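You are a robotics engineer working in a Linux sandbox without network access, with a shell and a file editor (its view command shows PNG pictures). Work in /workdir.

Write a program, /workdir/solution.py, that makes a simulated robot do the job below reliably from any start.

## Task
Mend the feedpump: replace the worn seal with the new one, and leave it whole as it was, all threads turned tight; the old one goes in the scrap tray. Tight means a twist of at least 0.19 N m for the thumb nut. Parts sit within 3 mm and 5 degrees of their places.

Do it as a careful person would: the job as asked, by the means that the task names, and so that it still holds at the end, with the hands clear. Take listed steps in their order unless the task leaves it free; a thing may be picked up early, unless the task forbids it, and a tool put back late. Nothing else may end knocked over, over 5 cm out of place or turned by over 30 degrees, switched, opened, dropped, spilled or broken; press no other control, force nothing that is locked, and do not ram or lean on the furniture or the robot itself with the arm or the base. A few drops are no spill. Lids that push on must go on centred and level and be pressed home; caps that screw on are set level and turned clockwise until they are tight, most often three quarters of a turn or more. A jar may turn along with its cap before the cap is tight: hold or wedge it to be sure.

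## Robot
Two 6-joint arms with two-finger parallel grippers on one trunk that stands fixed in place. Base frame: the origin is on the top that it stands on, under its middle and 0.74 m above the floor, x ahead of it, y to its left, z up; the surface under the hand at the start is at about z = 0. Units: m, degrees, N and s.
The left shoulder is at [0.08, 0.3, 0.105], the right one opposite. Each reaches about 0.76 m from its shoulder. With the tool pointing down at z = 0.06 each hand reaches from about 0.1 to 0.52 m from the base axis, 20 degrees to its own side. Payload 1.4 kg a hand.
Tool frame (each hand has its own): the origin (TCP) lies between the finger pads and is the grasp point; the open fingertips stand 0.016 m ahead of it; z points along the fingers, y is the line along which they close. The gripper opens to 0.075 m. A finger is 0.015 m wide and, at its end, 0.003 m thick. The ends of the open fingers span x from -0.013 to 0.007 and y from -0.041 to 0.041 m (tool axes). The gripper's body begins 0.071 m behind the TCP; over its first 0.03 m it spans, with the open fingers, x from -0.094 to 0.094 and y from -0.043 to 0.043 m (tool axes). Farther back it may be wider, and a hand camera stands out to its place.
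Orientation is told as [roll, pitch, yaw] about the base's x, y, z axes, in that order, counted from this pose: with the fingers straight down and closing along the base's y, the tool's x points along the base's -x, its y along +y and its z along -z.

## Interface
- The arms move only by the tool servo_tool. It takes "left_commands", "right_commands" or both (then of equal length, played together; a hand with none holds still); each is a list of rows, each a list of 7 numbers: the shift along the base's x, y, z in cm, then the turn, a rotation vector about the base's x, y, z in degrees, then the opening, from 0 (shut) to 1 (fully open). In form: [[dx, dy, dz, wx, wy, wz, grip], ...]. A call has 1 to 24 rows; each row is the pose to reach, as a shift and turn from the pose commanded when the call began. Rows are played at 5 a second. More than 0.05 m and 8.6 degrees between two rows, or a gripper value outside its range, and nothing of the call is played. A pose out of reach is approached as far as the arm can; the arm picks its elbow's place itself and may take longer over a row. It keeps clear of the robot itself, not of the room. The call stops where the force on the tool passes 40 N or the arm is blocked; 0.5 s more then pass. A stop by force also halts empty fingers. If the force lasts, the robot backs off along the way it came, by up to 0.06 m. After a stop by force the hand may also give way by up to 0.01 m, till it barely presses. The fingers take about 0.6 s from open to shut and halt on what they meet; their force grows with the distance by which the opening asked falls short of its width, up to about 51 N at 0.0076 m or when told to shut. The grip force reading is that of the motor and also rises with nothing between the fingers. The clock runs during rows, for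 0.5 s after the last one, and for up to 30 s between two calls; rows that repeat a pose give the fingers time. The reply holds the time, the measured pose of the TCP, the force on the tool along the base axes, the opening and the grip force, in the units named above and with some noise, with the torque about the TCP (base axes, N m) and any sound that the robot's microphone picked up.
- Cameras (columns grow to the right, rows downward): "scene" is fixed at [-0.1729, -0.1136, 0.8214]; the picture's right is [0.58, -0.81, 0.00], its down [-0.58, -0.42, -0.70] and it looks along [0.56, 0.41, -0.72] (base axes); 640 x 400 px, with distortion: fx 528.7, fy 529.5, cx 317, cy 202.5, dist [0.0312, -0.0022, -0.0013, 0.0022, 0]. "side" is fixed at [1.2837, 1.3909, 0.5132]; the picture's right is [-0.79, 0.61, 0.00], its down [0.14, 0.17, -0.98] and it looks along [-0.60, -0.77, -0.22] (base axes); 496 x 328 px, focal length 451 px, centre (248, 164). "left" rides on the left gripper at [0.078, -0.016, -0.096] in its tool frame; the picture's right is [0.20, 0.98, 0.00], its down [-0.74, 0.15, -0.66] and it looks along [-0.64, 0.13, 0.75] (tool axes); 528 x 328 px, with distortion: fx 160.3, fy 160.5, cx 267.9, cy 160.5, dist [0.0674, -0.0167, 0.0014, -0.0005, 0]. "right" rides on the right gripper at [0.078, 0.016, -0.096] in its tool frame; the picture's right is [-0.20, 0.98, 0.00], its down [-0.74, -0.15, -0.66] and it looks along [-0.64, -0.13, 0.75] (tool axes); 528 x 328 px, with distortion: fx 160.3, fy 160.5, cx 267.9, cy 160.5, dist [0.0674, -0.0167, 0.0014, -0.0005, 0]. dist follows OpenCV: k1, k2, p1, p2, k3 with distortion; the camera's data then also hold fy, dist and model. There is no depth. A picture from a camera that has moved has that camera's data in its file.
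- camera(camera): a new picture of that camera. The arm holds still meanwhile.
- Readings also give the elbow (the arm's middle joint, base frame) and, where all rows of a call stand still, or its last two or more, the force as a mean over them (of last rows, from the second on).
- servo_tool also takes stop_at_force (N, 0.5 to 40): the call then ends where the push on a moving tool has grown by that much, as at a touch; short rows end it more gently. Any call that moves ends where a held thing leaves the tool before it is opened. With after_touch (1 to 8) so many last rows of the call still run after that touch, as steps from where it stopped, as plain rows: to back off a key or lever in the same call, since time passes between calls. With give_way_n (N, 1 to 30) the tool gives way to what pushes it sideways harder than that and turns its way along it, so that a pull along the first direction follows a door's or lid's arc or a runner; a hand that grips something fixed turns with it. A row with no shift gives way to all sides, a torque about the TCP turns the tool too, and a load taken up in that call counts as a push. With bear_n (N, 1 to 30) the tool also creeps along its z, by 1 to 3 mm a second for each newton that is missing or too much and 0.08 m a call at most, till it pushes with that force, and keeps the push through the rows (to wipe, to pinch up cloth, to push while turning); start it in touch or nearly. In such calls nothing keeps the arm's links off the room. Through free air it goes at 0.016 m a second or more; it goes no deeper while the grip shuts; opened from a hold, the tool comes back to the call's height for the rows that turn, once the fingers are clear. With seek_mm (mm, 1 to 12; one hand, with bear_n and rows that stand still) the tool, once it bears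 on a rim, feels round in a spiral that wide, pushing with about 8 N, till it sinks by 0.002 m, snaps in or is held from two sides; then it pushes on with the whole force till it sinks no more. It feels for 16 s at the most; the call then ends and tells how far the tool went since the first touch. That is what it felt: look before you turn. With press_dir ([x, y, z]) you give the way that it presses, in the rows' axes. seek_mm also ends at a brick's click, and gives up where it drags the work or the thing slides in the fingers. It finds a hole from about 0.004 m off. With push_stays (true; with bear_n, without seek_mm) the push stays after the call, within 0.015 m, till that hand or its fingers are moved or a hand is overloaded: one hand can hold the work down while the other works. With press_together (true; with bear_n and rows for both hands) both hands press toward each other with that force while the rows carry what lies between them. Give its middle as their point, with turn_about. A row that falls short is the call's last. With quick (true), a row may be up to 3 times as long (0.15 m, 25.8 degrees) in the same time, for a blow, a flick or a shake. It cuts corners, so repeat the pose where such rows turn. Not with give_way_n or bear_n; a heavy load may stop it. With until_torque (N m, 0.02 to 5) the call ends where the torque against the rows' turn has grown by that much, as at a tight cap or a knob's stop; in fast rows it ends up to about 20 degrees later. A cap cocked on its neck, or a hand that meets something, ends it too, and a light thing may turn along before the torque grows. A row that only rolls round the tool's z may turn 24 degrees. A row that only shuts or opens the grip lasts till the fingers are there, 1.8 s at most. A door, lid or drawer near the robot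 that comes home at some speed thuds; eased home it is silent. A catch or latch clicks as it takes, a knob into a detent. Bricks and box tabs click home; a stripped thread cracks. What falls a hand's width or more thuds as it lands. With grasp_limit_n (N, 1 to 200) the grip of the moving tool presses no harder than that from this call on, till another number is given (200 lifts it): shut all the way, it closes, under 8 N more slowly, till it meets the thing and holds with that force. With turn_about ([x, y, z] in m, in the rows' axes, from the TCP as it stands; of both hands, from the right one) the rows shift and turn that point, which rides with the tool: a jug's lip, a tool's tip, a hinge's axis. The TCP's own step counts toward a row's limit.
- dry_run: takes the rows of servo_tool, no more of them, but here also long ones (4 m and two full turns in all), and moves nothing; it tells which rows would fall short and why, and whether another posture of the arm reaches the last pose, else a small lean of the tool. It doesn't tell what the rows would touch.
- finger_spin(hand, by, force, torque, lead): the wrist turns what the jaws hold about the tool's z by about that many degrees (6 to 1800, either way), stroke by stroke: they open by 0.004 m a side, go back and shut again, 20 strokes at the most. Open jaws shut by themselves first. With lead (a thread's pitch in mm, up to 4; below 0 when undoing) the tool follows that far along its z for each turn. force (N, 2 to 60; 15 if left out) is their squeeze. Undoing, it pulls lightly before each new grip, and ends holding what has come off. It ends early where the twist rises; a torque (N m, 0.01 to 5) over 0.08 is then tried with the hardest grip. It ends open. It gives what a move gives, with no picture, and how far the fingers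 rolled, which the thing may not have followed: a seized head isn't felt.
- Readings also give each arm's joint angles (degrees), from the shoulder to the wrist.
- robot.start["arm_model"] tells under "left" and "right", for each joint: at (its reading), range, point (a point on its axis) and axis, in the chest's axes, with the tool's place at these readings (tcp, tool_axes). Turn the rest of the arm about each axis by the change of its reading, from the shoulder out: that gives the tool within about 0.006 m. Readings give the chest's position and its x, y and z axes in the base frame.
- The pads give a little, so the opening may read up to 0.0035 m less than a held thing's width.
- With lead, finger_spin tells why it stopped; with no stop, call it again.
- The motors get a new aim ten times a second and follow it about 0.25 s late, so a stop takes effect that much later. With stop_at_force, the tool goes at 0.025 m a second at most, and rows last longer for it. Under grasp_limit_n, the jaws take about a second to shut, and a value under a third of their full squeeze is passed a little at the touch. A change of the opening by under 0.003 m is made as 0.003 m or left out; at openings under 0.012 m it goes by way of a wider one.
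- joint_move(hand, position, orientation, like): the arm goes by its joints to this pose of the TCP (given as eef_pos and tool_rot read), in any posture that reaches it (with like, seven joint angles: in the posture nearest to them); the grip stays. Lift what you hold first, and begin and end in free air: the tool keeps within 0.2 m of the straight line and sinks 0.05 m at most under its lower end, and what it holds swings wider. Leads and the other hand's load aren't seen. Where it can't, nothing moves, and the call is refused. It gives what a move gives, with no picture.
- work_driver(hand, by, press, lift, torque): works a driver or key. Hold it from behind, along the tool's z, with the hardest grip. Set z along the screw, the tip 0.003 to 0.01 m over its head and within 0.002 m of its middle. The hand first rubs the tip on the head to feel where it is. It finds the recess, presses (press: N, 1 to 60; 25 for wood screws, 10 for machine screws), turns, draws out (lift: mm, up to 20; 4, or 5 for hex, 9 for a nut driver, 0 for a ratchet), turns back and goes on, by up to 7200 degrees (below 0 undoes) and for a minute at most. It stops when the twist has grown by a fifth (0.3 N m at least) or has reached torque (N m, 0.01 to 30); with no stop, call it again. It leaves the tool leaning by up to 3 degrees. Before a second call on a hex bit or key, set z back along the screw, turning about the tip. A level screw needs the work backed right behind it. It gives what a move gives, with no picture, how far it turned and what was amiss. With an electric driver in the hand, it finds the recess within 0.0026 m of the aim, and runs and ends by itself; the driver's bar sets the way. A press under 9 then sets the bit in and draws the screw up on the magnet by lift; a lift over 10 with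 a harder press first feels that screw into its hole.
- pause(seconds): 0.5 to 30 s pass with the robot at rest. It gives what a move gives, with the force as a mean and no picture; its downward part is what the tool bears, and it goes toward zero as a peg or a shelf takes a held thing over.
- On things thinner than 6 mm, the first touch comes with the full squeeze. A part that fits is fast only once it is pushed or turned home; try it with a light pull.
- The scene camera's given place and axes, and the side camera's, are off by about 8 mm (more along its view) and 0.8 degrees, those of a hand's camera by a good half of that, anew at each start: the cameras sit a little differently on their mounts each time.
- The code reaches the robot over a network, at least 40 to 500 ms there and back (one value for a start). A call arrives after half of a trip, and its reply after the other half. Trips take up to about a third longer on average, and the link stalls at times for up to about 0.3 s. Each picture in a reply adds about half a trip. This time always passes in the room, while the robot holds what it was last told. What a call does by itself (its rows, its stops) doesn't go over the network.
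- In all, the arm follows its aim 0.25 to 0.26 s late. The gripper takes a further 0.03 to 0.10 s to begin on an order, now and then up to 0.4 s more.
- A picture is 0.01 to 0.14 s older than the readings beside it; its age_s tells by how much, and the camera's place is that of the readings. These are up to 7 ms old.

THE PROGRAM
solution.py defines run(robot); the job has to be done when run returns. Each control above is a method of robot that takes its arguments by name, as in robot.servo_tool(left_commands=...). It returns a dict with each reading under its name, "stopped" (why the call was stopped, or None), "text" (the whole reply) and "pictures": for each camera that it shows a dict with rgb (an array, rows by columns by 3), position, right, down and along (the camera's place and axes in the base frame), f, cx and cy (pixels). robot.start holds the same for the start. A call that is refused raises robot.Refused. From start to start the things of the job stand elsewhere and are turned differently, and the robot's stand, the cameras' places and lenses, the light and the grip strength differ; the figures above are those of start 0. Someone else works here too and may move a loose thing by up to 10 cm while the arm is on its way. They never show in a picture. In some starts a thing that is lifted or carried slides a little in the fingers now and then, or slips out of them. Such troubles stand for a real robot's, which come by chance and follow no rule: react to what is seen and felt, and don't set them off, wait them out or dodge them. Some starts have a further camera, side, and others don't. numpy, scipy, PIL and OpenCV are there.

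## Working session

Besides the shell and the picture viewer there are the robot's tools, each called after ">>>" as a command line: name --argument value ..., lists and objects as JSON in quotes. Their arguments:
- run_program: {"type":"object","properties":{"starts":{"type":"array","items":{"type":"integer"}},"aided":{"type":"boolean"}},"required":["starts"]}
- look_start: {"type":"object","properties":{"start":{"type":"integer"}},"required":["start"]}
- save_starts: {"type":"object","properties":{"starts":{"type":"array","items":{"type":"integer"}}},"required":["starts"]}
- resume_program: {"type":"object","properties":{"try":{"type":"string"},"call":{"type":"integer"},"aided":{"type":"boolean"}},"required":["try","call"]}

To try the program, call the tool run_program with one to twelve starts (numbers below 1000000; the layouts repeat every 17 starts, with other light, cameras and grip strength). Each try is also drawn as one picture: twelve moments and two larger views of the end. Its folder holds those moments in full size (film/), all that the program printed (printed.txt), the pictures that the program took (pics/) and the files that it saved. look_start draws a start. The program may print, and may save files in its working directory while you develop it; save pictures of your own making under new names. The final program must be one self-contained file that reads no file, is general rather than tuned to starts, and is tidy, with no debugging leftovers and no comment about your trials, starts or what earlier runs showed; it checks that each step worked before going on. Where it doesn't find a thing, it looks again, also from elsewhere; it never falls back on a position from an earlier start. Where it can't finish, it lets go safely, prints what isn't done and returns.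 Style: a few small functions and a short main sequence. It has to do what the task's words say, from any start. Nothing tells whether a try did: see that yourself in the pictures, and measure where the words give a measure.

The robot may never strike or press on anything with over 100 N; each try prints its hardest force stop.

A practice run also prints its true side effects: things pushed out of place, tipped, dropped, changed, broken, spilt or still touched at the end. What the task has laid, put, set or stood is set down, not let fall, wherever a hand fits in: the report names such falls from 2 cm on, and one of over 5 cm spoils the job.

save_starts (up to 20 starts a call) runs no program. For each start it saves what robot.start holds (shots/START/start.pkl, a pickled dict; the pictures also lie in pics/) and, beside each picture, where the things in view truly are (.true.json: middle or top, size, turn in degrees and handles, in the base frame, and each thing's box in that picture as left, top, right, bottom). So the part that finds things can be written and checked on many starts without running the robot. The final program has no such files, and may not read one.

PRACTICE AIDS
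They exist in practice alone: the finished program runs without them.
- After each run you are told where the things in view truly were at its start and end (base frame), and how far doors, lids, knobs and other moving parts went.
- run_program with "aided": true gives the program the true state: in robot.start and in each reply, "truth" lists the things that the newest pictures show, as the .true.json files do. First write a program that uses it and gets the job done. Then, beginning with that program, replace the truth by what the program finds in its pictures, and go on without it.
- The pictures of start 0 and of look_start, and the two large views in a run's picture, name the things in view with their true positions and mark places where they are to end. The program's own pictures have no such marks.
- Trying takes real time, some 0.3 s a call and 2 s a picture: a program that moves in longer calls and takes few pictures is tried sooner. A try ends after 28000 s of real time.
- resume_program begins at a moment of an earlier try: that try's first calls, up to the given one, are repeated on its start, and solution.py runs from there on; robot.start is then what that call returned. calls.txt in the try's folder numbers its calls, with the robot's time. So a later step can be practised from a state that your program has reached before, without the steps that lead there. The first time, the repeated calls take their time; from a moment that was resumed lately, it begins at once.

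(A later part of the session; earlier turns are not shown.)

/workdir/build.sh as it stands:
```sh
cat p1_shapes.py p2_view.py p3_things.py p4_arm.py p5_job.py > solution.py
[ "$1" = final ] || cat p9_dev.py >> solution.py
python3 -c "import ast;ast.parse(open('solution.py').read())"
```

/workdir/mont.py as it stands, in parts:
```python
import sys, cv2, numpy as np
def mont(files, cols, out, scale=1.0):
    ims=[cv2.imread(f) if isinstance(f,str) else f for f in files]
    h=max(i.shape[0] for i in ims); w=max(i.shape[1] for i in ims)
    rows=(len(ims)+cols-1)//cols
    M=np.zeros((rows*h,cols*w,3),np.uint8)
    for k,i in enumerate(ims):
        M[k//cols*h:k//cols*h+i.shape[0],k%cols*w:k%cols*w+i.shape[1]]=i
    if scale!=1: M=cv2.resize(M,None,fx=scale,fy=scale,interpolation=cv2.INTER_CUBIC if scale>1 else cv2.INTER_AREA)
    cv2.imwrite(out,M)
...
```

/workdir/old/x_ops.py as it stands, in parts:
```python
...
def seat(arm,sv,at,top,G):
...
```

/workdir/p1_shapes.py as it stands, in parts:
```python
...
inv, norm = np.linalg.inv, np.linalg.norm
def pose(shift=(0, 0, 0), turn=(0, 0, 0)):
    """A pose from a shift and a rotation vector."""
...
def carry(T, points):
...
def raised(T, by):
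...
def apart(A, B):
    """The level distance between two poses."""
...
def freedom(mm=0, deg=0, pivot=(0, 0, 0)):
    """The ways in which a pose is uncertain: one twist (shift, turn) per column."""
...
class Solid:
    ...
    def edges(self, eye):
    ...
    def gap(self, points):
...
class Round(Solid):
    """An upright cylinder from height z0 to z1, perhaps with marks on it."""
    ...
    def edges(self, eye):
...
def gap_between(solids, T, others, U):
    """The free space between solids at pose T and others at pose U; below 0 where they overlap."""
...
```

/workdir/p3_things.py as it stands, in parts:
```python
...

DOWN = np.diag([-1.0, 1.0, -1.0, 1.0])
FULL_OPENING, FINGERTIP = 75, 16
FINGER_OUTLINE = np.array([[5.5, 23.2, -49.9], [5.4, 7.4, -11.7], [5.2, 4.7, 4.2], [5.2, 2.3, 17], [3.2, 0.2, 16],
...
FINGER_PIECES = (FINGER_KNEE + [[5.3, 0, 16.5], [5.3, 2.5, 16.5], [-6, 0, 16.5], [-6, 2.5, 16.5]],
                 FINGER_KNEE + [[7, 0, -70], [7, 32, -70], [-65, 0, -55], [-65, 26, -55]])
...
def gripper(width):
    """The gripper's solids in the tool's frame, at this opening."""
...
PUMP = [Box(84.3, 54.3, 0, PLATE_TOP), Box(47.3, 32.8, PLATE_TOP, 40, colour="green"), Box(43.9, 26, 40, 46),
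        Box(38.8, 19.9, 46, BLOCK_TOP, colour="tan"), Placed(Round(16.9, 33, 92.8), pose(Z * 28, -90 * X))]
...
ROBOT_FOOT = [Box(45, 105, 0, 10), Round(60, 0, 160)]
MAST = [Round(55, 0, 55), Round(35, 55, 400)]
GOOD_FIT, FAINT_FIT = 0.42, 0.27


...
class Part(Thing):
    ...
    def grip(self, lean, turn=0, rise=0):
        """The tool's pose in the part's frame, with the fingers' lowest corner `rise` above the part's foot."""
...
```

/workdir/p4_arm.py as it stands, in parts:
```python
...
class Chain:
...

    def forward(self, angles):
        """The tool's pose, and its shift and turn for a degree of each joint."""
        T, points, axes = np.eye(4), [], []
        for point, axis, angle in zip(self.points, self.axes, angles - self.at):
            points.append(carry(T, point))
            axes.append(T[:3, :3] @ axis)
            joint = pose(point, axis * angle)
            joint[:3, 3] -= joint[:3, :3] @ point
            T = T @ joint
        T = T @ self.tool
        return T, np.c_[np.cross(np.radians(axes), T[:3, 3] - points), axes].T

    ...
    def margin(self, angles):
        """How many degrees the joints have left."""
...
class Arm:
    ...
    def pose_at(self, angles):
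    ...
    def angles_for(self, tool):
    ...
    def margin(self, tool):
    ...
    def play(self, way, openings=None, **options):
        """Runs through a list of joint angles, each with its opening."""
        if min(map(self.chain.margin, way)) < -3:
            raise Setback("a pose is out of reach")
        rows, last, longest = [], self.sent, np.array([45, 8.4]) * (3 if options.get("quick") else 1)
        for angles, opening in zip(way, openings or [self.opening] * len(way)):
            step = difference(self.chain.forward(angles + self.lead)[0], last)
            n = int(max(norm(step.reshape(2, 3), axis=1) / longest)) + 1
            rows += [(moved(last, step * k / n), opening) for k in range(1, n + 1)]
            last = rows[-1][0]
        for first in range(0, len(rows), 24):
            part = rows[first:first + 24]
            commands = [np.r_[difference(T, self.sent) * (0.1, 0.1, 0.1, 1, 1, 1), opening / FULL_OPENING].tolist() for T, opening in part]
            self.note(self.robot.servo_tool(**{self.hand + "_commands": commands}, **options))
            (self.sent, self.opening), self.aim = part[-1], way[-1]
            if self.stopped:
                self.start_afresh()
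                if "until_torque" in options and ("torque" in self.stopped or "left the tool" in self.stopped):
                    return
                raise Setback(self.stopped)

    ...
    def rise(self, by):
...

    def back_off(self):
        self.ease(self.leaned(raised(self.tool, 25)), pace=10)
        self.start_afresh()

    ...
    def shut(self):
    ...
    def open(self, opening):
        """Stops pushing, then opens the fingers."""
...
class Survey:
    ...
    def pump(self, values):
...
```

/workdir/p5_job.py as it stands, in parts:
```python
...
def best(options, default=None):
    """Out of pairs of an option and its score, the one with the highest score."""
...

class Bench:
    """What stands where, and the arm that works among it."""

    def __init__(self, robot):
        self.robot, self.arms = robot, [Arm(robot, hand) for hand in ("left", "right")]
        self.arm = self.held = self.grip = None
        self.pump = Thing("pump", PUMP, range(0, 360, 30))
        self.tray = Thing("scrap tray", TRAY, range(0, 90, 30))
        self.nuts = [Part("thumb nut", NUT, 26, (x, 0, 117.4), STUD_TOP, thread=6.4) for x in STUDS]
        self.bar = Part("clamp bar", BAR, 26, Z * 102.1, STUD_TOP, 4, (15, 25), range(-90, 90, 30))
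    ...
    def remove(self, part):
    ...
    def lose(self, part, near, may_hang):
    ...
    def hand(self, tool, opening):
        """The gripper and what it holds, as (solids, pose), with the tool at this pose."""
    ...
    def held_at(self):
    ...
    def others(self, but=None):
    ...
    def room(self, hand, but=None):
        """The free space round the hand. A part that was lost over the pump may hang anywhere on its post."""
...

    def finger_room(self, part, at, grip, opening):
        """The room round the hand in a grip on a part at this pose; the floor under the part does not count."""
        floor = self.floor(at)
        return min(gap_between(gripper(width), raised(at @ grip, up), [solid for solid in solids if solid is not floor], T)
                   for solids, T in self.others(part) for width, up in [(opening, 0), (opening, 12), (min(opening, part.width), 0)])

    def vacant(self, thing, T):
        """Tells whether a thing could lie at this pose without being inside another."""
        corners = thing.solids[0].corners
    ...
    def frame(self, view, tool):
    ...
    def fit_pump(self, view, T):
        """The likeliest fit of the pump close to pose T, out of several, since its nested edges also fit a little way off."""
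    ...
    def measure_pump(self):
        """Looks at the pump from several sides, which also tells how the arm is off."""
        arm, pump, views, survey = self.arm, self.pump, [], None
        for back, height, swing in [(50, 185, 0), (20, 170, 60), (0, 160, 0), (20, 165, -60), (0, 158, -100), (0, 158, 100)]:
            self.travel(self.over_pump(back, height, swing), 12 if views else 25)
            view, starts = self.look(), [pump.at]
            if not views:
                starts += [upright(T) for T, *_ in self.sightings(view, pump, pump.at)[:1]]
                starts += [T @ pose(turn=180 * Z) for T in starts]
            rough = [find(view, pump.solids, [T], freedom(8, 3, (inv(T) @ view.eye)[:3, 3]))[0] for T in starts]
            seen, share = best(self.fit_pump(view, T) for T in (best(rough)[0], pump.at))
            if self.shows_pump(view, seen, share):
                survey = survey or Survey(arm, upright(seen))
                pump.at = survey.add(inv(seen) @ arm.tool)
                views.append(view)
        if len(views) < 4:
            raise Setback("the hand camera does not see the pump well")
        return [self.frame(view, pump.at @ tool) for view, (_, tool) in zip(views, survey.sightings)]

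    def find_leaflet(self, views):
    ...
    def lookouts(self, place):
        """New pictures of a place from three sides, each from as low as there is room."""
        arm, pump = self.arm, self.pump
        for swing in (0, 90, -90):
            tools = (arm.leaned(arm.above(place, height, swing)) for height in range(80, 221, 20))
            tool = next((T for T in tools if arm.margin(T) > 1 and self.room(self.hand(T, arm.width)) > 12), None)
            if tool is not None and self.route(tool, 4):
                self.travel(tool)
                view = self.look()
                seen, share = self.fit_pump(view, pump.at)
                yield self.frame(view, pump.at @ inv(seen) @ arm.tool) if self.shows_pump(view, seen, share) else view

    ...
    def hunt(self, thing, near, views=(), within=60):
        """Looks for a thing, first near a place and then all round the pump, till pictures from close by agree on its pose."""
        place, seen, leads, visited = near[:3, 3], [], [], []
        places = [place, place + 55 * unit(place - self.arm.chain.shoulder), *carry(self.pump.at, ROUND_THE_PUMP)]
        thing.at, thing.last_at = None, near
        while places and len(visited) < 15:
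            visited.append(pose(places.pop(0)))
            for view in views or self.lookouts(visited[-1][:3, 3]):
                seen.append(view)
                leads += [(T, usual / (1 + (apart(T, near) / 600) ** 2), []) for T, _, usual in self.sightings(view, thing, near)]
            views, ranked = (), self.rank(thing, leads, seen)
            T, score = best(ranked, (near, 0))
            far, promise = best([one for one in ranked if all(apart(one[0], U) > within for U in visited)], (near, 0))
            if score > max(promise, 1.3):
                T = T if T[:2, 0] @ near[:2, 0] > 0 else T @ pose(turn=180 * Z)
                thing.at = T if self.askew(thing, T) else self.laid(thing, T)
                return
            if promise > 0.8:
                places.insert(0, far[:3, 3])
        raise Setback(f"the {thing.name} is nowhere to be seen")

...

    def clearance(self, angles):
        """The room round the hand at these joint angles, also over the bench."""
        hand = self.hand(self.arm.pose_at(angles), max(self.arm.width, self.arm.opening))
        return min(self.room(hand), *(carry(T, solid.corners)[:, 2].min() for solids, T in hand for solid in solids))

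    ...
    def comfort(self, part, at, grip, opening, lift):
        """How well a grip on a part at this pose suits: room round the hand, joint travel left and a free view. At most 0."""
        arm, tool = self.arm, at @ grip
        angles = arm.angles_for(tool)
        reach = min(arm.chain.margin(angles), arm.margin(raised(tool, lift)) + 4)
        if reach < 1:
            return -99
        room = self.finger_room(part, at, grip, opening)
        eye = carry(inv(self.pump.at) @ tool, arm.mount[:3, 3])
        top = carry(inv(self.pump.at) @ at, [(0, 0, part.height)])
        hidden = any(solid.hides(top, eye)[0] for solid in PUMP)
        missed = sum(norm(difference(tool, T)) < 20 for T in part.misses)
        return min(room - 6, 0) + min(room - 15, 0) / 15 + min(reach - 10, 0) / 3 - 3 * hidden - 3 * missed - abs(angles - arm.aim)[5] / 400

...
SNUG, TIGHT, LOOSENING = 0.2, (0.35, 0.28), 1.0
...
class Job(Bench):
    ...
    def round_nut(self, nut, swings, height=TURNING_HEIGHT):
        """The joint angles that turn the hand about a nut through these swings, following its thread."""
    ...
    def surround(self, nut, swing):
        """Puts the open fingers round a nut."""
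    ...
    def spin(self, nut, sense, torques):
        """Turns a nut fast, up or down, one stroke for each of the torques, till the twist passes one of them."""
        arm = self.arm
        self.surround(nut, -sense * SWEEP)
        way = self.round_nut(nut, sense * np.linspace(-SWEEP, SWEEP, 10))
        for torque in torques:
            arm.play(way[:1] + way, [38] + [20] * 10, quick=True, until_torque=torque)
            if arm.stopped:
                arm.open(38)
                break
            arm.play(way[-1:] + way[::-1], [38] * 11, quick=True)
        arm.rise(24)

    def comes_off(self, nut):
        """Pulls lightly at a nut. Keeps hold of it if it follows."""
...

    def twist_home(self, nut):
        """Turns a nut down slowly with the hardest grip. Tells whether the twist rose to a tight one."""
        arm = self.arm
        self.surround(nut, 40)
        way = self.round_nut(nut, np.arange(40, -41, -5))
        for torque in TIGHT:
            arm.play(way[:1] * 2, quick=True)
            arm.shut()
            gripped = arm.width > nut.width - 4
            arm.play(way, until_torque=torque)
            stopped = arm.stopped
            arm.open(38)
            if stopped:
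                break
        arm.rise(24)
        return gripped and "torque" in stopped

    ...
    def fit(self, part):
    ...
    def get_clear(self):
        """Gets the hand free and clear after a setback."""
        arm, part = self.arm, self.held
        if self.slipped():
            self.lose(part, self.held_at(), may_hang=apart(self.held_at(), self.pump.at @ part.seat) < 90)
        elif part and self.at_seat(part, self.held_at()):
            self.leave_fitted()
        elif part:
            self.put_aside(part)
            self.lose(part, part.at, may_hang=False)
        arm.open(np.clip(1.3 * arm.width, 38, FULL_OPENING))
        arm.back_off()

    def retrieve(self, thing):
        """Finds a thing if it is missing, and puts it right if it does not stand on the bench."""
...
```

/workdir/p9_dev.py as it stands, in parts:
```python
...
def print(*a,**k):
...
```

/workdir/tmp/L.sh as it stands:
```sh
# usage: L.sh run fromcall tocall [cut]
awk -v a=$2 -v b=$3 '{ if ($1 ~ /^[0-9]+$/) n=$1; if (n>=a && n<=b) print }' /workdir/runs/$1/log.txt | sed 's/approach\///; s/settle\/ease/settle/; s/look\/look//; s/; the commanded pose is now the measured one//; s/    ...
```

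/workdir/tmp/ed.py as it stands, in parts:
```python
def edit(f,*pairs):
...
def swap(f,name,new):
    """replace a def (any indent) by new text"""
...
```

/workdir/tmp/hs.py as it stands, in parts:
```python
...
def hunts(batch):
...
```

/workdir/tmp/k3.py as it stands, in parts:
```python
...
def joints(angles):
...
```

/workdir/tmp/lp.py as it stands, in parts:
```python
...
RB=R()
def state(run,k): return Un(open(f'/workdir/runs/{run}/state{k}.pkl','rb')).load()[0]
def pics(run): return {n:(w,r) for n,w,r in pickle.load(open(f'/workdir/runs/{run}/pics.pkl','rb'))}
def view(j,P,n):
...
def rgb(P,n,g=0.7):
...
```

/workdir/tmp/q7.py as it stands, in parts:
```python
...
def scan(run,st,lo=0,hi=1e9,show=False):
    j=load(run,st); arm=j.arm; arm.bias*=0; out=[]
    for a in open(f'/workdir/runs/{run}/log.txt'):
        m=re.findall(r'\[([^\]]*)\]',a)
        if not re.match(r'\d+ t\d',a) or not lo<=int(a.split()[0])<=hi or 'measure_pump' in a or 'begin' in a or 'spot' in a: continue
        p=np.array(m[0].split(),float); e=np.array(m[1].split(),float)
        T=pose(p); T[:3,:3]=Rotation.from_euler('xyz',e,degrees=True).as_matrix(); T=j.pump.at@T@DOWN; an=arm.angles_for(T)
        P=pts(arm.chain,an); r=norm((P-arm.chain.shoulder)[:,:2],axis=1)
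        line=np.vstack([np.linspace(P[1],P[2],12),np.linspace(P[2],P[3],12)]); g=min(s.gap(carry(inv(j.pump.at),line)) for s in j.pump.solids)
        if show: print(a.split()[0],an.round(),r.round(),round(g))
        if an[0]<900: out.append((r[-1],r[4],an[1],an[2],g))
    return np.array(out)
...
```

```bash
cd /workdir/tmp; cat lp.py | head -30; cat hs.py; cat C.sh; sh L.sh 033_start223 112 150 150 "fit_pump|PIC|settle lead" | head -40
```

```text
exec(open('/workdir/tmp/base.py').read())
class Un(pickle.Unpickler):
    def persistent_load(s,k): return RB if k=='robot' else globals()[k]
class R: pass
RB=R()
def state(run,k): return Un(open(f'/workdir/runs/{run}/state{k}.pkl','rb')).load()[0]
def pics(run): return {n:(w,r) for n,w,r in pickle.load(open(f'/workdir/runs/{run}/pics.pkl','rb'))}
def view(j,P,n):
    RB.camera=lambda camera:P[n][1]
    return j.look()
def rgb(P,n,g=0.7):
    a=next(iter(P[n][1]['pictures'].values()))['rgb'][...,::-1]; a=(255*(a/255.)**g).astype(np.uint8); cv2.putText(a,str(n),(5,20),0,.6,(0,0,255),2); return a
def things(r):
    t=r.get('truth',[]); return t['things'] if isinstance(t,dict) else t
def load(run,name): return Un(open(f'/workdir/runs/{run}/{name}.pkl','rb')).load()[0]
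def true_pump(P): return next(pose((t['centre'][0]*1000,t['centre'][1]*1000,0),(0,0,t['yaw'])) for n in P for t in things(P[n][1]) if t['name']=='wash block')
# offline set of hunts: (job, part, near, views, truth)
exec(open('/workdir/tmp/lp.py').read())
import re
V=lambda s:np.array([float(x) for x in s.split()])
def hunts(batch):
    out=[]
    for f in sorted(glob.glob(f'/workdir/runs/{batch}_start*/log.txt')):
        run=f.split('/')[-2]; cur=None; tr={}; ns=[]; k=0; near=None; moved_=None
        for l in open(f):
            if l.startswith('==== cycle'): w=l.split(); cur=int(w[2]); name=' '.join(w[3:5]); k=0; ns=[]
            if 'TRUTH' in l:
                for t in l.split('TRUTH ')[1].split('; '):
                    n=t[:t.index(' [')]; new=[V(x) for x in re.findall(r'\[(.*?)\]',t)]
                    if cur and n==name:
                        for u in new:
                            if all(np.abs(u-o)[[0,1,2,4]].max()>2 for o in tr.get(n,[])): moved_=u
                    tr[n]=new
            if l.startswith('INJECT'): near=V(re.findall(r'\[(.*?)\]',l)[0]); moved_=None
            if '. free_spot' in l: near=V(re.findall(r'\[(.*?)\]',l)[0])
            if cur and ' PIC ' in l and 'lookouts' in l: ns.append(int(l.split()[0]))
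            if cur and ('. hunt' in l or 'nowhere to be seen' in l) and ns:
                k+=1
                if moved_ is not None: out.append(dict(run=run,cycle=cur,k=k,name=name,ns=ns,near=near,truth=moved_,key='%s.%d.%d'%(run[9:],cur,k)))
                ns=[]
                if '. hunt' in l: near=V(re.findall(r'\[(.*?)\]',l)[0])
    return out
def rebuild(j0):
    RB.start=None; j=Job(RB); j.arm=j0.arm; j.pump.at=j0.pump.at; j.tray.at=j0.tray.at; j.obstacles=[o for o in j0.obstacles if o.name not in('thumb nut','clamp bar','pump head','seal collar')]
    A=lambda q:[*q.nuts,q.bar,q.head,q.collar,q.worn_seal,q.new_seal]; M=dict(zip(A(j0),A(j)))
    for o,p in M.items(): p.at=o.at
    j.things=[j.pump,j.tray]+[M[o] for o in j0.things if o in M]+[o for o in j0.things if o.name=='leaflet']; j.set_fitted([M[o] for o in j0.fitted]); return j
_P={}
def load(h,most=99):
    if h['run'] not in _P: _P.clear(); _P[h['run']]=pics(h['run'])
    P=_P[h['run']]; j=rebuild(Un(open(f"/workdir/runs/{h['run']}/cycle{h['cycle']}.pkl",'rb')).load()[0])
    part=[p for p in j.things if p.name==h['name']][-1]; near=j.pump.at@pose(h['near'])
    j.lose(part,near,apart(near,j.pump.at@part.seat)<90); vs=[]
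    for n in h['ns'][:most]:
        j.arm.width=38; j.arm.bias=np.zeros(6); v=view(j,P,n); seen,share=j.fit_pump(v,j.pump.at)
        if j.shows_pump(v,seen,share): j.frame(v,j.pump.at@inv(seen)@j.arm.tool)
        v.n=n; vs.append(v)
    return j,part,near,vs
python3 c5.py $1 0 "$2" $3 > c5_0.txt 2>&1 & python3 c5.py $1 1 "$2" $3 > c5_1.txt 2>&1; wait; cat c5_0.txt c5_1.txt
112 t361 free/unscrew/comes_off/ease [-27.7 0.8 146.8][ 0.1 -0.3 14.9] F [ 0 0 -2] w24.7 g58 
113 t362 lift/move [-27.7 1.7 156.4][ 0.4 -0.3 14.9] F [-1 0 -1] w24.7 g58 
 . free_spot [-140. 20. 0.][ 0. 0. 30.]
114 t364 set_down/bring/travel/go/move [-27.8 2.1 175.4][ 1. -0.2 14.7] F [ 0 0 -2] w24.7 g58 
115 t369 set_down/bring/travel/go [-137.1 19. 72.1][-0.4 -0.1 44.3] F [0 0 1] w24.7 g58 
116 t370 set_down/bring/travel/go/move [-140.5 22.9 42. ][ 0.5 -0.3 44.3] F [ 0 -1 1] w24.7 g58 
 . bring [0.64] [ 0.3 0. 19.7]
117 t373 set_down/settle [-139.9 20.4 34.2][-0.3 -0.2 44.8] F [ 2 0 -1] w24.7 g58 
118 t377 set_down/touch_down/ease [-141.3 21.4 20.5][ 0.3 -0.1 45. ] F [0 0 2] w24.7 g58 
 . touch_down 0.7
119 t379 set_down/let_go/open [-141.4 21.2 20.8][ 0.4 -0.1 45.1] F [-1 0 0] w37.7 g0 
120 t380 set_down/let_go/rise/move [-140.6 20.1 38.8][-0.3 -0. 45.1] F [ 1 0 -2] w37.7 g0 
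==== step 3 take off the clamp bar call 120 cpu 64
121 t383 free/grasp/travel/go/move [-142.4 21.7 153.5][ 0.7 -0.2 45.1] F [-4 1 -3] w37.7 g0 
122 t388 free/grasp/travel/go [ 9.1 0.6 152.4][ 0.4 -14.3 179.7] F [ 3 -2 1] w37.7 g0 
123 t389 free/grasp/travel/go/move [ 9.2 -0.2 141.8][ 0.5 -14.3 179.7] F [ 2 -1 2] w37.7 g0 
124 t392 free/grasp/settle [ 8.3 0.6 141.9][ -0. -14.9 179.9] F [0 0 0] w37.7 g0 
126 t397 free/grasp/settle [ 8.3 -1. 123.1][ 0.1 -15.1 -179.9] F [ 1 -1 0] w37.7 g0 
127 t398 free/grasp/hold/hold/shut [ 8.2 -0.4 123.1][ -0.1 -15. -179.9] F [0 0 1] w24.8 g59 
 . hold clamp bar part in tool [-2.5 0. 22.4]
128 t400 lift/move [ 7.6 -0. 158.3][ -0.6 -15.2 -179.8] F [-2 2 -2] w24.8 g58 
 . free_spot [ 100. -100. 0.][0. 0. 0.]
129 t405 set_down/bring/travel/go [108.6 -94.7 147.4][ -2.1 -14.3 -179.8] F [2 1 0] w24.8 g58 
130 t408 set_down/bring/travel/go/move [110.2 -99.4 39.5][ -0.6 -14.4 -179.9] F [0 1 1] w24.8 g58 
 . bring [0.6] [-2.5 0. 22.4]
131 t411 set_down/settle [ 108.4 -100.1 36. ][ 0.1 -15. 179.6] F [ 0 -1 -1] w24.8 g58 
132 t415 set_down/touch_down/ease [108.6 -99.3 21.5][ -0.7 -14.7 -179.6] F [-1 1 6] w24.8 g58 
 . touch_down 0.5
133 t416 set_down/let_go/open [108.7 -99.2 21.9][ -0.7 -14.7 -179.7] F [0 0 1] w37.7 g0 
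134 t418 set_down/let_go/rise/move [108.2 -99.7 39.4][ -0.5 -14.6 -179.8] F [ 0 0 -2] w37.7 g0 
==== step 4 take off the pump head call 134 cpu 67
135 t420 free/grasp/travel/go/move [108.2 -98.6 49.3][ -0.8 -14.7 -179.8] F [ 2 0 -2] w51.9 g0 
136 t422 free/grasp/travel/go [ 36. 2.2 167.4][ -1. -19.8 -179.7] F [-3 0 -3] w51.9 g0 
137 t423 free/grasp/travel/go/move [ 35.6 2.6 136.1][ -0.4 -19.6 -179.8] F [ 1 -2 1] w51.9 g0 
138 t426 free/grasp/settle [ 32.5 1.7 133.1][ -0.3 -20.1 180. ] F [0 1 1] w51.9 g0 
140 t432 free/grasp/settle [32.5 -1.5 83.2][ 0.2 -20. 179.9] F [ 0 -1 0] w51.9 g0 
141 t435 free/grasp/settle [32.2 0.5 82.7][ 0. -20.1 179.7] F [ 0 -1 0] w51.9 g0 
142 t436 free/grasp/hold/hold/shut [32. 0.2 82.9][ 0. -20. 180.] F [ 2 -1 0] w39.8 g58 
 . hold pump head part in tool [-23. 0. 30.4]
143 t439 lift/move [ 32.4 -0.2 150.8][ 0.4 -19.8 179.9] F [-1 1 -6] w39.8 g58 
```

```bash
cd /workdir/tmp; sh L.sh 033_start223 143 165 150 "settle lead" | grep -vE "go/move|PIC" | head -24; cat base.py; cat > t1.py <<'E'
exec(open('/workdir/tmp/lp.py').read())
P=pics('033_start223'); ns=[n for n in P if 143<n<165][:4]
cv2.imwrite('o.png',np.vstack([np.hstack([rgb(P,n) for n in ns[:2]]),np.hstack([rgb(P,n) for n in ns[2:4]])]))
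j=state('033_start202',8); p=j.collar; j.remove(p)
for lean in (0,):
  g=p.grip(lean,0,0)
  for t in range(0,360,15):
    at=j.pump.at@p.seat@pose(turn=Z*t); print(t,'%.1f'%j.finger_room(p,at,g,34),'%.1f'%j.comfort(p,at,g,34,15),'%.0f'%j.arm.margin(at@g),end=' | ')
E
python3 t1.py
```

```text
143 t439 lift/move [ 32.4 -0.2 150.8][ 0.4 -19.8 179.9] F [-1 1 -6] w39.8 g58 
144 t442 lift/settle [ 32.4 1.1 152. ][ 0.8 -19.3 -179.9] F [ 2 1 -5] w39.8 g58 
145 t445 lift/settle [ 32.8 0.3 157.3][ 0.1 -19.9 179.9] F [ 0 0 -6] w39.8 g58 
 . free_spot [-120. -200. 0.][0. 0. 0.]
147 t451 set_down/bring/travel/go [-61.5 -96.2 158.6][ -2.4 -18. -178.9] F [ 2 -1 2] w0.0 g44 stopped in row 14 (left hand): the held thing left the t
PRINT take off the pump head: stopped in row 14 (left hand): the held thing left the tool
148 t453 recover/get_clear/open [-61.3 -95.5 158.6][ -2.6 -17.9 -178.7] F [2 0 0] w38.1 g0 
149 t456 recover/get_clear/back_off/ease [-61.5 -94.8 182.5][ -2.8 -17.8 -178.8] F [ 0 0 -1] w38.1 g0 
150 t459 recover/retrieve/hunt/lookouts/travel/go [-92.4 -96.1 85.3][ 0.6 -0.7 144.2] F [ 0 -1 2] w38.1 g0 
 . fit_pump 0.44 [-3. -0.7 0.8 0.1 -0. 0.3]
152 t468 recover/retrieve/hunt/lookouts/travel/go [-91.7 -96.2 80.8][ 0.8 -0.4 -126.6] F [0 0 0] w38.1 g0 
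 . fit_pump 0.51 [-3.5 -0.6 -0.3 -0.1 0. -0.1]
154 t480 recover/retrieve/hunt/lookouts/travel/go [-92.8 -98. 80. ][-0.6 0.1 54.7] F [3 0 1] w38.1 g0 
 . fit_pump 0.46 [-3.9 -2. 1.1 0.8 0. 0.4]
 . rank 2 leads [ 44. -86. 18.] t33 0.51; [-220. -266. 2.] t25 0.40;
156 t491 recover/retrieve/hunt/lookouts/travel/go [-131.6 -66.7 81.5][ 0.2 -0.9 143.3] F [ 0 0 -1] w38.1 g0 
 . fit_pump 0.50 [-4.5 -2. 0.8 1.3 -0.9 -0.1]
158 t500 recover/retrieve/hunt/lookouts/travel/go [-130.8 -67.4 79.2][ 1. 0. -126.7] F [0 1 0] w38.1 g0 
 . fit_pump 0.69 [-3.9 -2.3 -3.4 0.4 0. -0.4]
160 t512 recover/retrieve/hunt/lookouts/travel/go [-131.8 -69.6 78.9][-0.6 0.1 54.8] F [1 0 0] w38.1 g0 
 . fit_pump 0.59 [-3.4 -3.8 2.2 1. -0.4 0.3]
 . rank 4 leads [ 44. -86. 18.] t33 0.96; [ 73. -48. 9.] t0 0.56;
162 t524 recover/retrieve/hunt/lookouts/travel/go [ 42.7 -81.5 91.2][ -0.3 -0.5 112.5] F [ 3 -1 1] w38.1 g0 
 . fit_pump 0.44 [-2.3 0.4 -0.6 -0.1 0. 0. ]
import sys; sys.path.insert(0,'/workdir')
import os
for _f in ('p1_shapes','p2_view','p3_things','p4_arm','p5_job'):
    if os.path.exists('/workdir/'+_f+'.py'): exec(open('/workdir/'+_f+'.py').read())
import pickle,glob,json,time
from mont import mont,plot
np.set_printoptions(precision=2, suppress=True, linewidth=200)
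def shot(s):
    st=pickle.load(open(f'/workdir/shots/{s}/start.pkl','rb')); tr={}
    for f in glob.glob(f'/workdir/shots/{s}/pics/*.true.json')+glob.glob(f'/workdir/shots/{s%17}/pics/*.true.json'):
        for t in json.load(open(f))['things']:
            if 'centre' in t: tr.setdefault(t['name'],pose((t['centre'][0]*1000,t['centre'][1]*1000,0),(0,0,t['yaw'])))
    tr['pump']=tr.get('wash block',tr.get('pump head'))
    return st,tr
def draw(v,items,s=5,box=None,half=80,g=0.7):
    pts=[v.project(carry(T,e[:,:3])) for e,T in items]
    if box is None:
        c=np.vstack(pts); c=(c.min(0)+c.max(0))/2
    else: c=np.array(box)
    o=np.clip((c-half).astype(int),0,v.size-2*half)
    a=v.rgb[o[1]:o[1]+2*half,o[0]:o[0]+2*half,::-1]; a=(255*(a/255.)**g).astype(np.uint8)
    a=cv2.resize(a,None,fx=s,fy=s,interpolation=cv2.INTER_CUBIC)
    for p,col in zip(pts,[(0,0,255),(0,255,0),(255,0,0),(0,255,255),(255,0,255)]*3):
        for q in (p-o+.5)*s-.5: cv2.circle(a,(int(q[0]*16),int(q[1]*16)),14,col,-1,cv2.LINE_AA,4)
    return a
0 0.5 -6.5 17 | 15 0.5 -6.5 18 | 30 -5.3 -12.7 18 | 45 -7.0 -14.6 18 | 60 -7.0 -14.6 18 | 75 -6.8 -14.5 15 | 90 -5.9 -99.0 -0 | 105 -6.9 -99.0 -107 | 120 -7.0 -99.0 -89 | 135 -6.6 -99.0 -72 | 150 -5.5 -99.0 -54 | 165 0.5 -99.0 -36 | 180 0.5 -99.0 -19 | 195 0.5 -99.0 -2 | 210 -5.3 -12.9 14 | 225 -6.8 -14.5 18 | 240 -7.0 -14.7 18 | 255 -6.5 -14.1 18 | 270 -5.9 -13.4 18 | 285 -6.8 -14.4 17 | 300 -7.0 -14.5 17 | 315 -7.0 -14.6 17 | 330 -5.5 -12.9 17 | 345 0.5 -6.5 17 | 
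```

View /workdir/tmp/o.png

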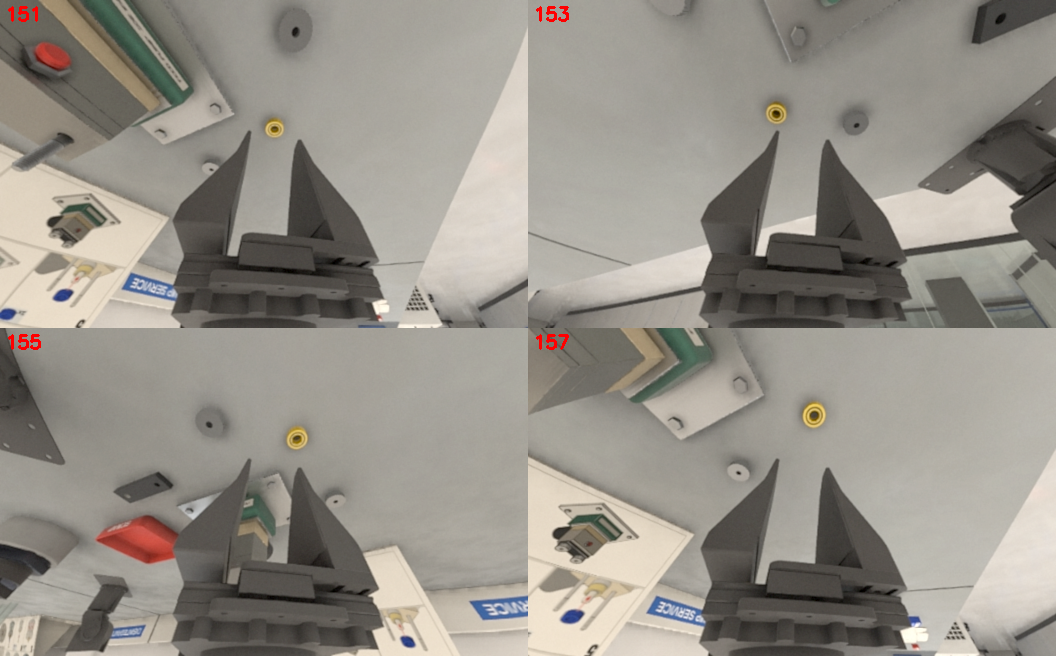

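```bash
cd /workdir/tmp; cat > t2.py <<'E'
exec(open('/workdir/tmp/lp.py').read())
for f in sorted(glob.glob('/workdir/runs/03[123]_start*'))[int(sys.argv[1])::2]:
    run=f.split('/')[-1]
    try: j=state(run,1)
    except Exception as e: continue
    P=pics(run); out=[]
    for n in [n for n in P if 'measure_pump' in P[n][0]][:6]:
        j.arm.bias=np.zeros(6); j.arm.width=75; v=view(j,P,n); seen,share=j.fit_pump(v,j.pump.at); row=[]
        for t in (0,180):
            T=seen@pose(turn=Z*t); v.screens=j.hand(j.arm.tool,75)+[(PUMP[:4],T)]
            row.append(fit(v,PUMP[4:],T,freedom(0.5))[1]*len(v.edges(PUMP[4:],T)))
        out.append(row)
    print(run,np.sum(out,axis=0).round(),end='; ')
E
(python3 t2.py 0 > a0.txt 2>&1 &  python3 t2.py 1 > a1.txt 2>&1; wait; cat a0.txt a1.txt); echo; nproc
cat > t3.py <<'E'
exec(open('/workdir/tmp/hs.py').read())
for b in ('029','030'):
  for h in hunts(b):
    if h['name'] in('pump head','clamp bar') and h['k']==1: print(h['key'],h['name'][-4:],h['truth'].round().astype(int).tolist(),end='; ')
E
python3 t3.py; cat c5.py
```

```text
031_start200 [446. 103.]; 031_start202 [451. 103.]; 031_start204 [467.  87.]; 031_start206 [509. 106.]; 031_start208 [451. 106.]; 031_start210 [472.  64.]; 032_start108 [442.  94.]; 032_start202 [451. 107.]; 032_start213 [417.  84.]; 032_start215 [458. 142.]; 032_start217 [471. 114.]; 032_start219 [502. 158.]; 033_start202 [449. 108.]; 033_start221 [ 85. 395.]; 033_start223 [470.  83.]; 033_start225 [440.  70.]; 033_start227 [423.  96.]; 033_start229 [494.  90.]; 031_start201 0.0; 031_start203 [460. 103.]; 031_start205 [447. 145.]; 031_start207 [499. 103.]; 031_start209 [458.  94.]; 031_start211 [455. 147.]; 032_start201 [487. 144.]; 032_start212 [479. 126.]; 032_start214 [447. 150.]; 032_start216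 [502.  92.]; 032_start218 [486. 115.]; 032_start220 [453.  75.]; 033_start219 [503. 152.]; 033_start222 [460. 101.]; 033_start224 [473. 147.]; 033_start226 [435.  97.]; 033_start228 [467. 132.]; 033_start236 [456.  73.]; 
2
34.1.1  bar [1, -12, 115, 4, 90]; 36.1.1  bar [-107, -57, 5, 99, 180]; 36.2.1 head [-183, -13, 20, 24, 0]; 37.3.1 head [56, 155, 27, -57, 64]; 38.3.1 head [-32, -4, 115, -13, 37]; 39.1.1  bar [74, -115, 5, -1, 0]; 39.2.1  bar [47, -73, 5, 1, 0]; 39.3.1 head [-146, -121, 20, -1, 0]; 39.4.1 head [-146, -118, 20, -1, 0]; 42.1.1  bar [-88, -62, 13, 111, 90]; 43.1.1  bar [-24, -58, 36, 90, 90]; 44.1.1  bar [-146, -93, 5, -3, 0]; 44.2.1  bar [-143, -98, 5, -5, 0]; 44.3.1 head [-62, 146, 27, -83, 64]; 45.1.1  bar [72, -110, 5, 1, 0]; 45.2.1  bar [41, -137, 5, -2, 0]; 45.3.1 head [-117, -106, 39, 18, 90]; 47.1.1  bar [-61, -115, 5, -166, 0]; 47.2.1  bar [65, -174, 5, -150, 0]; 47.3.1 head [-70, -122, 20, 179, 180]; 49.1.1  bar [-65, -72, 5, -3, 0]; 49.3.1 head [-27, -1, 110, -6, 16]; # usage: c5.py batch half [filter-expr] [views]
exec(open('/workdir/tmp/hs.py').read())
if os.environ.get('PATCH'): exec(open(os.environ['PATCH']).read())
H=[h for h in hunts(sys.argv[1]) if abs(h['truth'][:2]).max()<320 and h['truth'][2]>0 and h['k']<4 and not (h['run']=='029_start23' and h['cycle']>3)]
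H=[h for h in H if eval(sys.argv[3],dict(h=h,t=h['truth'],k=h['key']))]
half=int(sys.argv[2]); H=H[:len(H)//2] if half==0 else H[len(H)//2:]
good=0
for h in H:
    j,part,near,vs=load(h,int(sys.argv[4]) if len(sys.argv)>4 else 6); t0=time.time(); R=[]; left=list(vs)
    j.lookouts=lambda p:[left.pop(0) for _ in range(min(3,len(left)))]
    rank=j.rank; j.rank=lambda *a:(R.append(rank(*a)),R[-1])[1]
    try: j.hunt(part,near); found=True
    except Setback: found=False
    T,score=best(R[-1],(near,0)); q=inv(j.pump.at)@T; e=carry(q,Z*part.height/2)-h['truth'][:3]; dt=abs(tilt(q)-h['truth'][4])
    if part.name!='thumb nut' and part.name!='pump head': dt=min(dt,abs(180-tilt(q)-h['truth'][4]))
    ok=norm(e)<(10 if norm(h['truth'][:2])<160 else 18) and dt<15
    wrong=max([s for U,s in R[-1] if norm(carry(inv(j.pump.at)@U,Z*part.height/2)-h['truth'][:3])>20],default=0)
    good+=ok and found
    print(h['key'],h['name'][-4:],h['truth'][[0,1,2,4]].round().astype(int),'OK' if ok and found else 'weak' if ok else 'WRONG' if found else 'none','%.2f other %.2f'%(score,wrong),'' if ok else '%s t%.0f'%(e.round(),tilt(q)),'v%d/%d %.0fs'%(len(vs)-len(left),len(vs),time.time()-t0),flush=True)
print('good',good,'of',len(H))
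```

```bash
cd /workdir/tmp; cat q7.py | cut -c1-260; cat k2.py | cut -c1-260 | head -12
```

```text
exec(open('lp.py').read())
import re
def pts(ch,angles):
    T=np.eye(4);P=[]
    for point,axis,angle in zip(ch.points,ch.axes,angles-ch.at):
        P.append(carry(T,point)); jt=pose(point,axis*angle); jt[:3,3]-=jt[:3,:3]@point; T=T@jt
    return np.array(P+[(T@ch.tool)[:3,3]])
def scan(run,st,lo=0,hi=1e9,show=False):
    j=load(run,st); arm=j.arm; arm.bias*=0; out=[]
    for a in open(f'/workdir/runs/{run}/log.txt'):
        m=re.findall(r'\[([^\]]*)\]',a)
        if not re.match(r'\d+ t\d',a) or not lo<=int(a.split()[0])<=hi or 'measure_pump' in a or 'begin' in a or 'spot' in a: continue
        p=np.array(m[0].split(),float); e=np.array(m[1].split(),float)
        T=pose(p); T[:3,:3]=Rotation.from_euler('xyz',e,degrees=True).as_matrix(); T=j.pump.at@T@DOWN; an=arm.angles_for(T)
        P=pts(arm.chain,an); r=norm((P-arm.chain.shoulder)[:,:2],axis=1)
        line=np.vstack([np.linspace(P[1],P[2],12),np.linspace(P[2],P[3],12)]); g=min(s.gap(carry(inv(j.pump.at),line)) for s in j.pump.solids)
        if show: print(a.split()[0],an.round(),r.round(),round(g))
        if an[0]<900: out.append((r[-1],r[4],an[1],an[2],g))
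    return np.array(out)
scan('030_start41','cycle1',278,284,True); scan('030_start43','cycle1',230,239,True)
for d in sorted(glob.glob('/workdir/runs/03[12]_start*')):
    try: o=scan(d.split('/')[-1],'state1',20); print(d[-12:],o.min(0).round(),o.max(0).round())
    except Exception as e: pass
exec(open('/workdir/tmp/lp.py').read())
SIDEWAYS=[pose(Z*30,X*a) for a in (90,-90)]
H=[Box(38.8,19.8,0,40,[circle(3.4,(x,0,z)) for x in STUDS for z in (0,40)]+[circle(11.5,0*Z)]),*(Placed(Round(r,a,b),T) for T in SIDEWAYS for r,a,b in ((7,20,25.5),(4.6,25.5,31)))]
ims=[]
rs=Rotation.random(150,random_state=0).as_rotvec(degrees=True)
for s,n in ((38,268),(38,304),(47,316),(45,330),(37,347),(47,359),(39,283),(39,137)):
    run='030_start%d'%s; P=pics(run); j=load(run,'cycle1'); W=j.pump.at@inv(true_pump(P)); n=next(k for k in P if k>=n)
    name='clamp bar' if (s,n)==(39,137) or n<200 else 'pump head'; S=H if name=='pump head' else BAR; m=S[0].corners.mean(0)
    t=next(t for t in things(P[n][1]) if t['name']==name); v=view(j,P,n); v.screens=v.screens[:1]; p=carry(W,1000*np.array(t['centre']))
    cands=[pose(p)@pose(turn=W[:3,:3]@Z*0)@pose(turn=Z*(t['yaw']+np.degrees(np.arctan2(W[1,0],W[0,0]))))@pose(turn=Y*b)@pose(turn=X*a)@pose(-m) for a in range(-180,180,8) for b in range(-90,91,8)]
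    cands=[T for T in cands if abs(tilt(T)-t['tilt'])<5][::3]
    T,sh=find(v,S,cands,freedom(4,4,m),most=6)[0]; print(s,n,sh,tilt(T),t['tilt'],t['yaw'])
```

```bash
cd /workdir/tmp; cat > e54.py <<'E'
from ed import *
edit('p4_arm.py',('''    def forward(self, angles):
        """The tool's pose, and its shift and turn for a degree of each joint."""
''','''    def joints(self, angles):
        """The joints' places and axes, and the tool's pose."""
'''),('''        T = T @ self.tool
        return T, np.c_''','''        return points, axes, T @ self.tool

    def forward(self, angles):
        """The tool's pose, and its shift and turn for a degree of each joint."""
        points, axes, T = self.joints(angles)
        return T, np.c_'''),
("if min(map(self.chain.margin, way)) < -3:","if min(map(self.chain.margin, way)) < min(self.chain.margin(self.angles), 0) - 3:"),
('''    def back_off(self):
''','''    def back_off(self):
        """Rises into free air, where what the arm reads is again what it was told."""
'''))
edit('p3_things.py',('''MAST = [Round(55, 0, 55), Round(35, 55, 400)]
''','''MAST = [Round(55, 0, 55), Round(35, 55, 400)]
ARM_RADIUS, LEAST_REACH = 72, 135
'''),('''DOWN = np.diag([-1.0, 1.0, -1.0, 1.0])
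''','''DOWN, HALF_TURN = np.diag([-1.0, 1.0, -1.0, 1.0]), pose(turn=180 * Z)
'''))
edit('p5_job.py',
("starts += [T @ pose(turn=180 * Z) for T in starts]","starts += [T @ HALF_TURN for T in starts]"),
("T = T if T[:2, 0] @ near[:2, 0] > 0 else T @ pose(turn=180 * Z)","T = T if T[:2, 0] @ near[:2, 0] > 0 else T @ HALF_TURN"),
('''        return [self.frame(view, pump.at @ tool) for view, (_, tool) in zip(views, survey.sightings)]
''','''        tools = [pump.at @ tool for _, tool in survey.sightings]
        pump.at = likeliest(list(map(self.frame, views, tools)), pump.solids, [pump.at, pump.at @ HALF_TURN])
        return list(map(self.frame, views, tools))
'''),
('''class Bench:
''','''def likeliest(views, solids, poses):
    """Out of poses at which solids look much alike, the one that fits the pictures best."""
    return max(poses, key=lambda T: sum(fit(view, solids, T, freedom(0.5))[1] for view in views))


class Bench:
'''),
('''            tool = next((T for T in tools if arm.margin(T) > 1 and self.room(self.hand(T, arm.width)) > 12), None)
''','''            tool = next((T for T in tools if arm.margin(T) > 1 and self.clearance(arm.angles_for(T)) > 12), None)
'''),
("        if reach < 1:\n","        if reach < 1 or self.elbow_room(angles) < 4:\n"),
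("may_hang=apart(self.held_at(), self.pump.at @ part.seat) < 90)","may_hang=True)"),
("        arm.rise(24)\n\n    def comes_off","        arm.back_off()\n\n    def comes_off"),
)
swap('p5_job.py','finger_room','''
    def finger_room(self, part, at, grip, opening):
        """The room round the hand in a grip on a part at this pose. What lies lower than the fingertips does not count."""
        tips = carry(at @ grip, FINGER_PIECES[0])[:, 2].min() + 1.5
        tall = [([solid for solid in solids if carry(T, solid.corners)[:, 2].max() > tips], T) for solids, T in self.others(part)]
        return min(gap_between(gripper(width), raised(at @ grip, up), solids, T)
                   for solids, T in tall if solids for width, up in [(opening, 0), (opening, 12), (min(opening, part.width), 0)])
''')
swap('p5_job.py','clearance','''
    def elbow_room(self, angles):
        """The free space between the pump and the arm's two long links."""
        _, shoulder, elbow, wrist, *_ = self.arm.chain.joints(angles)[0]
        bones = carry(inv(self.pump.at), np.vstack([np.linspace(shoulder, elbow, 12), np.linspace(elbow, wrist, 12)]))
        return min(solid.gap(bones) for solid in self.pump.solids) - ARM_RADIUS

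    def clearance(self, angles):
        """The room round the hand and the arm at these joint angles, also over the bench."""
        hand = self.hand(self.arm.pose_at(angles), max(self.arm.width, self.arm.opening))
        return min(self.room(hand), self.elbow_room(angles), *(carry(T, solid.corners)[:, 2].min() for solids, T in hand for solid in solids))
''')
swap('p5_job.py','twist_home','''
    def twist_home(self, nut):
        """Turns a nut down slowly with the hardest grip. Tells whether the twist rose to a tight one."""
        arm = self.arm
        for torque in TIGHT:
            self.surround(nut, 40)
            arm.shut()
            gripped = arm.width > nut.width - 4
            arm.play(self.round_nut(nut, np.arange(40, -41, -5)), until_torque=torque)
            stopped = arm.stopped
            arm.open(38)
            arm.back_off()
            if stopped:
                break
        return gripped and "torque" in stopped
''')
E
python3 e54.py; cd ..; sh build.sh; cd tmp; cat > t1.py <<'E'
exec(open('/workdir/tmp/lp.py').read())
for run in ('033_start202','033_start227','033_start229'):
  j=state(run,8); p=j.collar; j.remove(p)
  for lean in (0,12):
    g=p.grip(lean,0,0); print(run,lean,end=': ')
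    for t in (0,15,30,45,90,165,180,345):
      at=j.pump.at@p.seat@pose(turn=Z*t); print(t,'%.1f'%j.finger_room(p,at,g,34),'%.1f'%j.comfort(p,at,g,34,15),end=' | ')
    print('%.0f'%j.elbow_room(j.arm.angles_for(at@g)))
E
python3 t1.py
```

```text
033_start202 0: 0 6.5 -0.6 | 15 1.3 -5.7 | 30 -5.3 -12.7 | 45 -7.0 -14.6 | 90 -5.9 -99.0 | 165 1.3 -99.0 | 180 6.5 -99.0 | 345 1.3 -5.6 | 38
033_start202 12: 0 6.4 -0.6 | 15 1.3 -5.7 | 30 -4.7 -12.1 | 45 -5.6 -13.1 | 90 -5.2 -99.0 | 165 1.3 -99.0 | 180 6.4 -99.0 | 345 1.3 -5.6 | 39
033_start227 0: 0 6.5 -0.6 | 15 1.3 -5.6 | 30 -5.3 -12.7 | 45 -7.0 -14.6 | 90 -5.9 -99.0 | 165 1.3 -99.0 | 180 6.5 -99.0 | 345 1.3 -5.7 | 92
033_start227 12: 0 6.4 -0.6 | 15 1.3 -5.6 | 30 -4.7 -12.0 | 45 -5.6 -13.1 | 90 -5.2 -99.0 | 165 1.3 -99.0 | 180 6.4 -99.0 | 345 1.3 -5.7 | 98
033_start229 0: 0 6.5 -0.6 | 15 1.3 -5.6 | 30 -5.3 -12.7 | 45 -7.0 -14.6 | 90 -5.9 -99.0 | 165 1.3 -99.0 | 180 6.5 -99.0 | 345 1.3 -5.7 | 55
033_start229 12: 0 6.4 -0.6 | 15 1.3 -5.6 | 30 -4.7 -12.0 | 45 -5.6 -13.1 | 90 -5.2 -99.0 | 165 1.3 -99.0 | 180 6.4 -99.0 | 345 1.3 -5.7 | 57
```

```bash
cd /workdir/tmp; mkdir -p ../old/v034; cp ../p*.py ../old/v034/; python3 - <<'E'
from ed import *
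edit('tmp/hs.py',("RB.start=None; j=Job(RB);","RB.start=None; A0=Arm; globals()['Arm']=lambda *a:None; j=Job(RB); globals()['Arm']=A0;"),
("j.lose(part,near,apart(near,j.pump.at@part.seat)<90)","j.lose(part,near,h['k']==1)"))
E
(time sh C.sh 030 "h['name'] in ('pump head','clamp bar')") 2>&1 | cut -c1-110 > base030.txt; cat base030.txt
```

```text
Still running in the background as job /tmp/bash_jobs.1000/8dbc3be684b6 (pid 13281).
```

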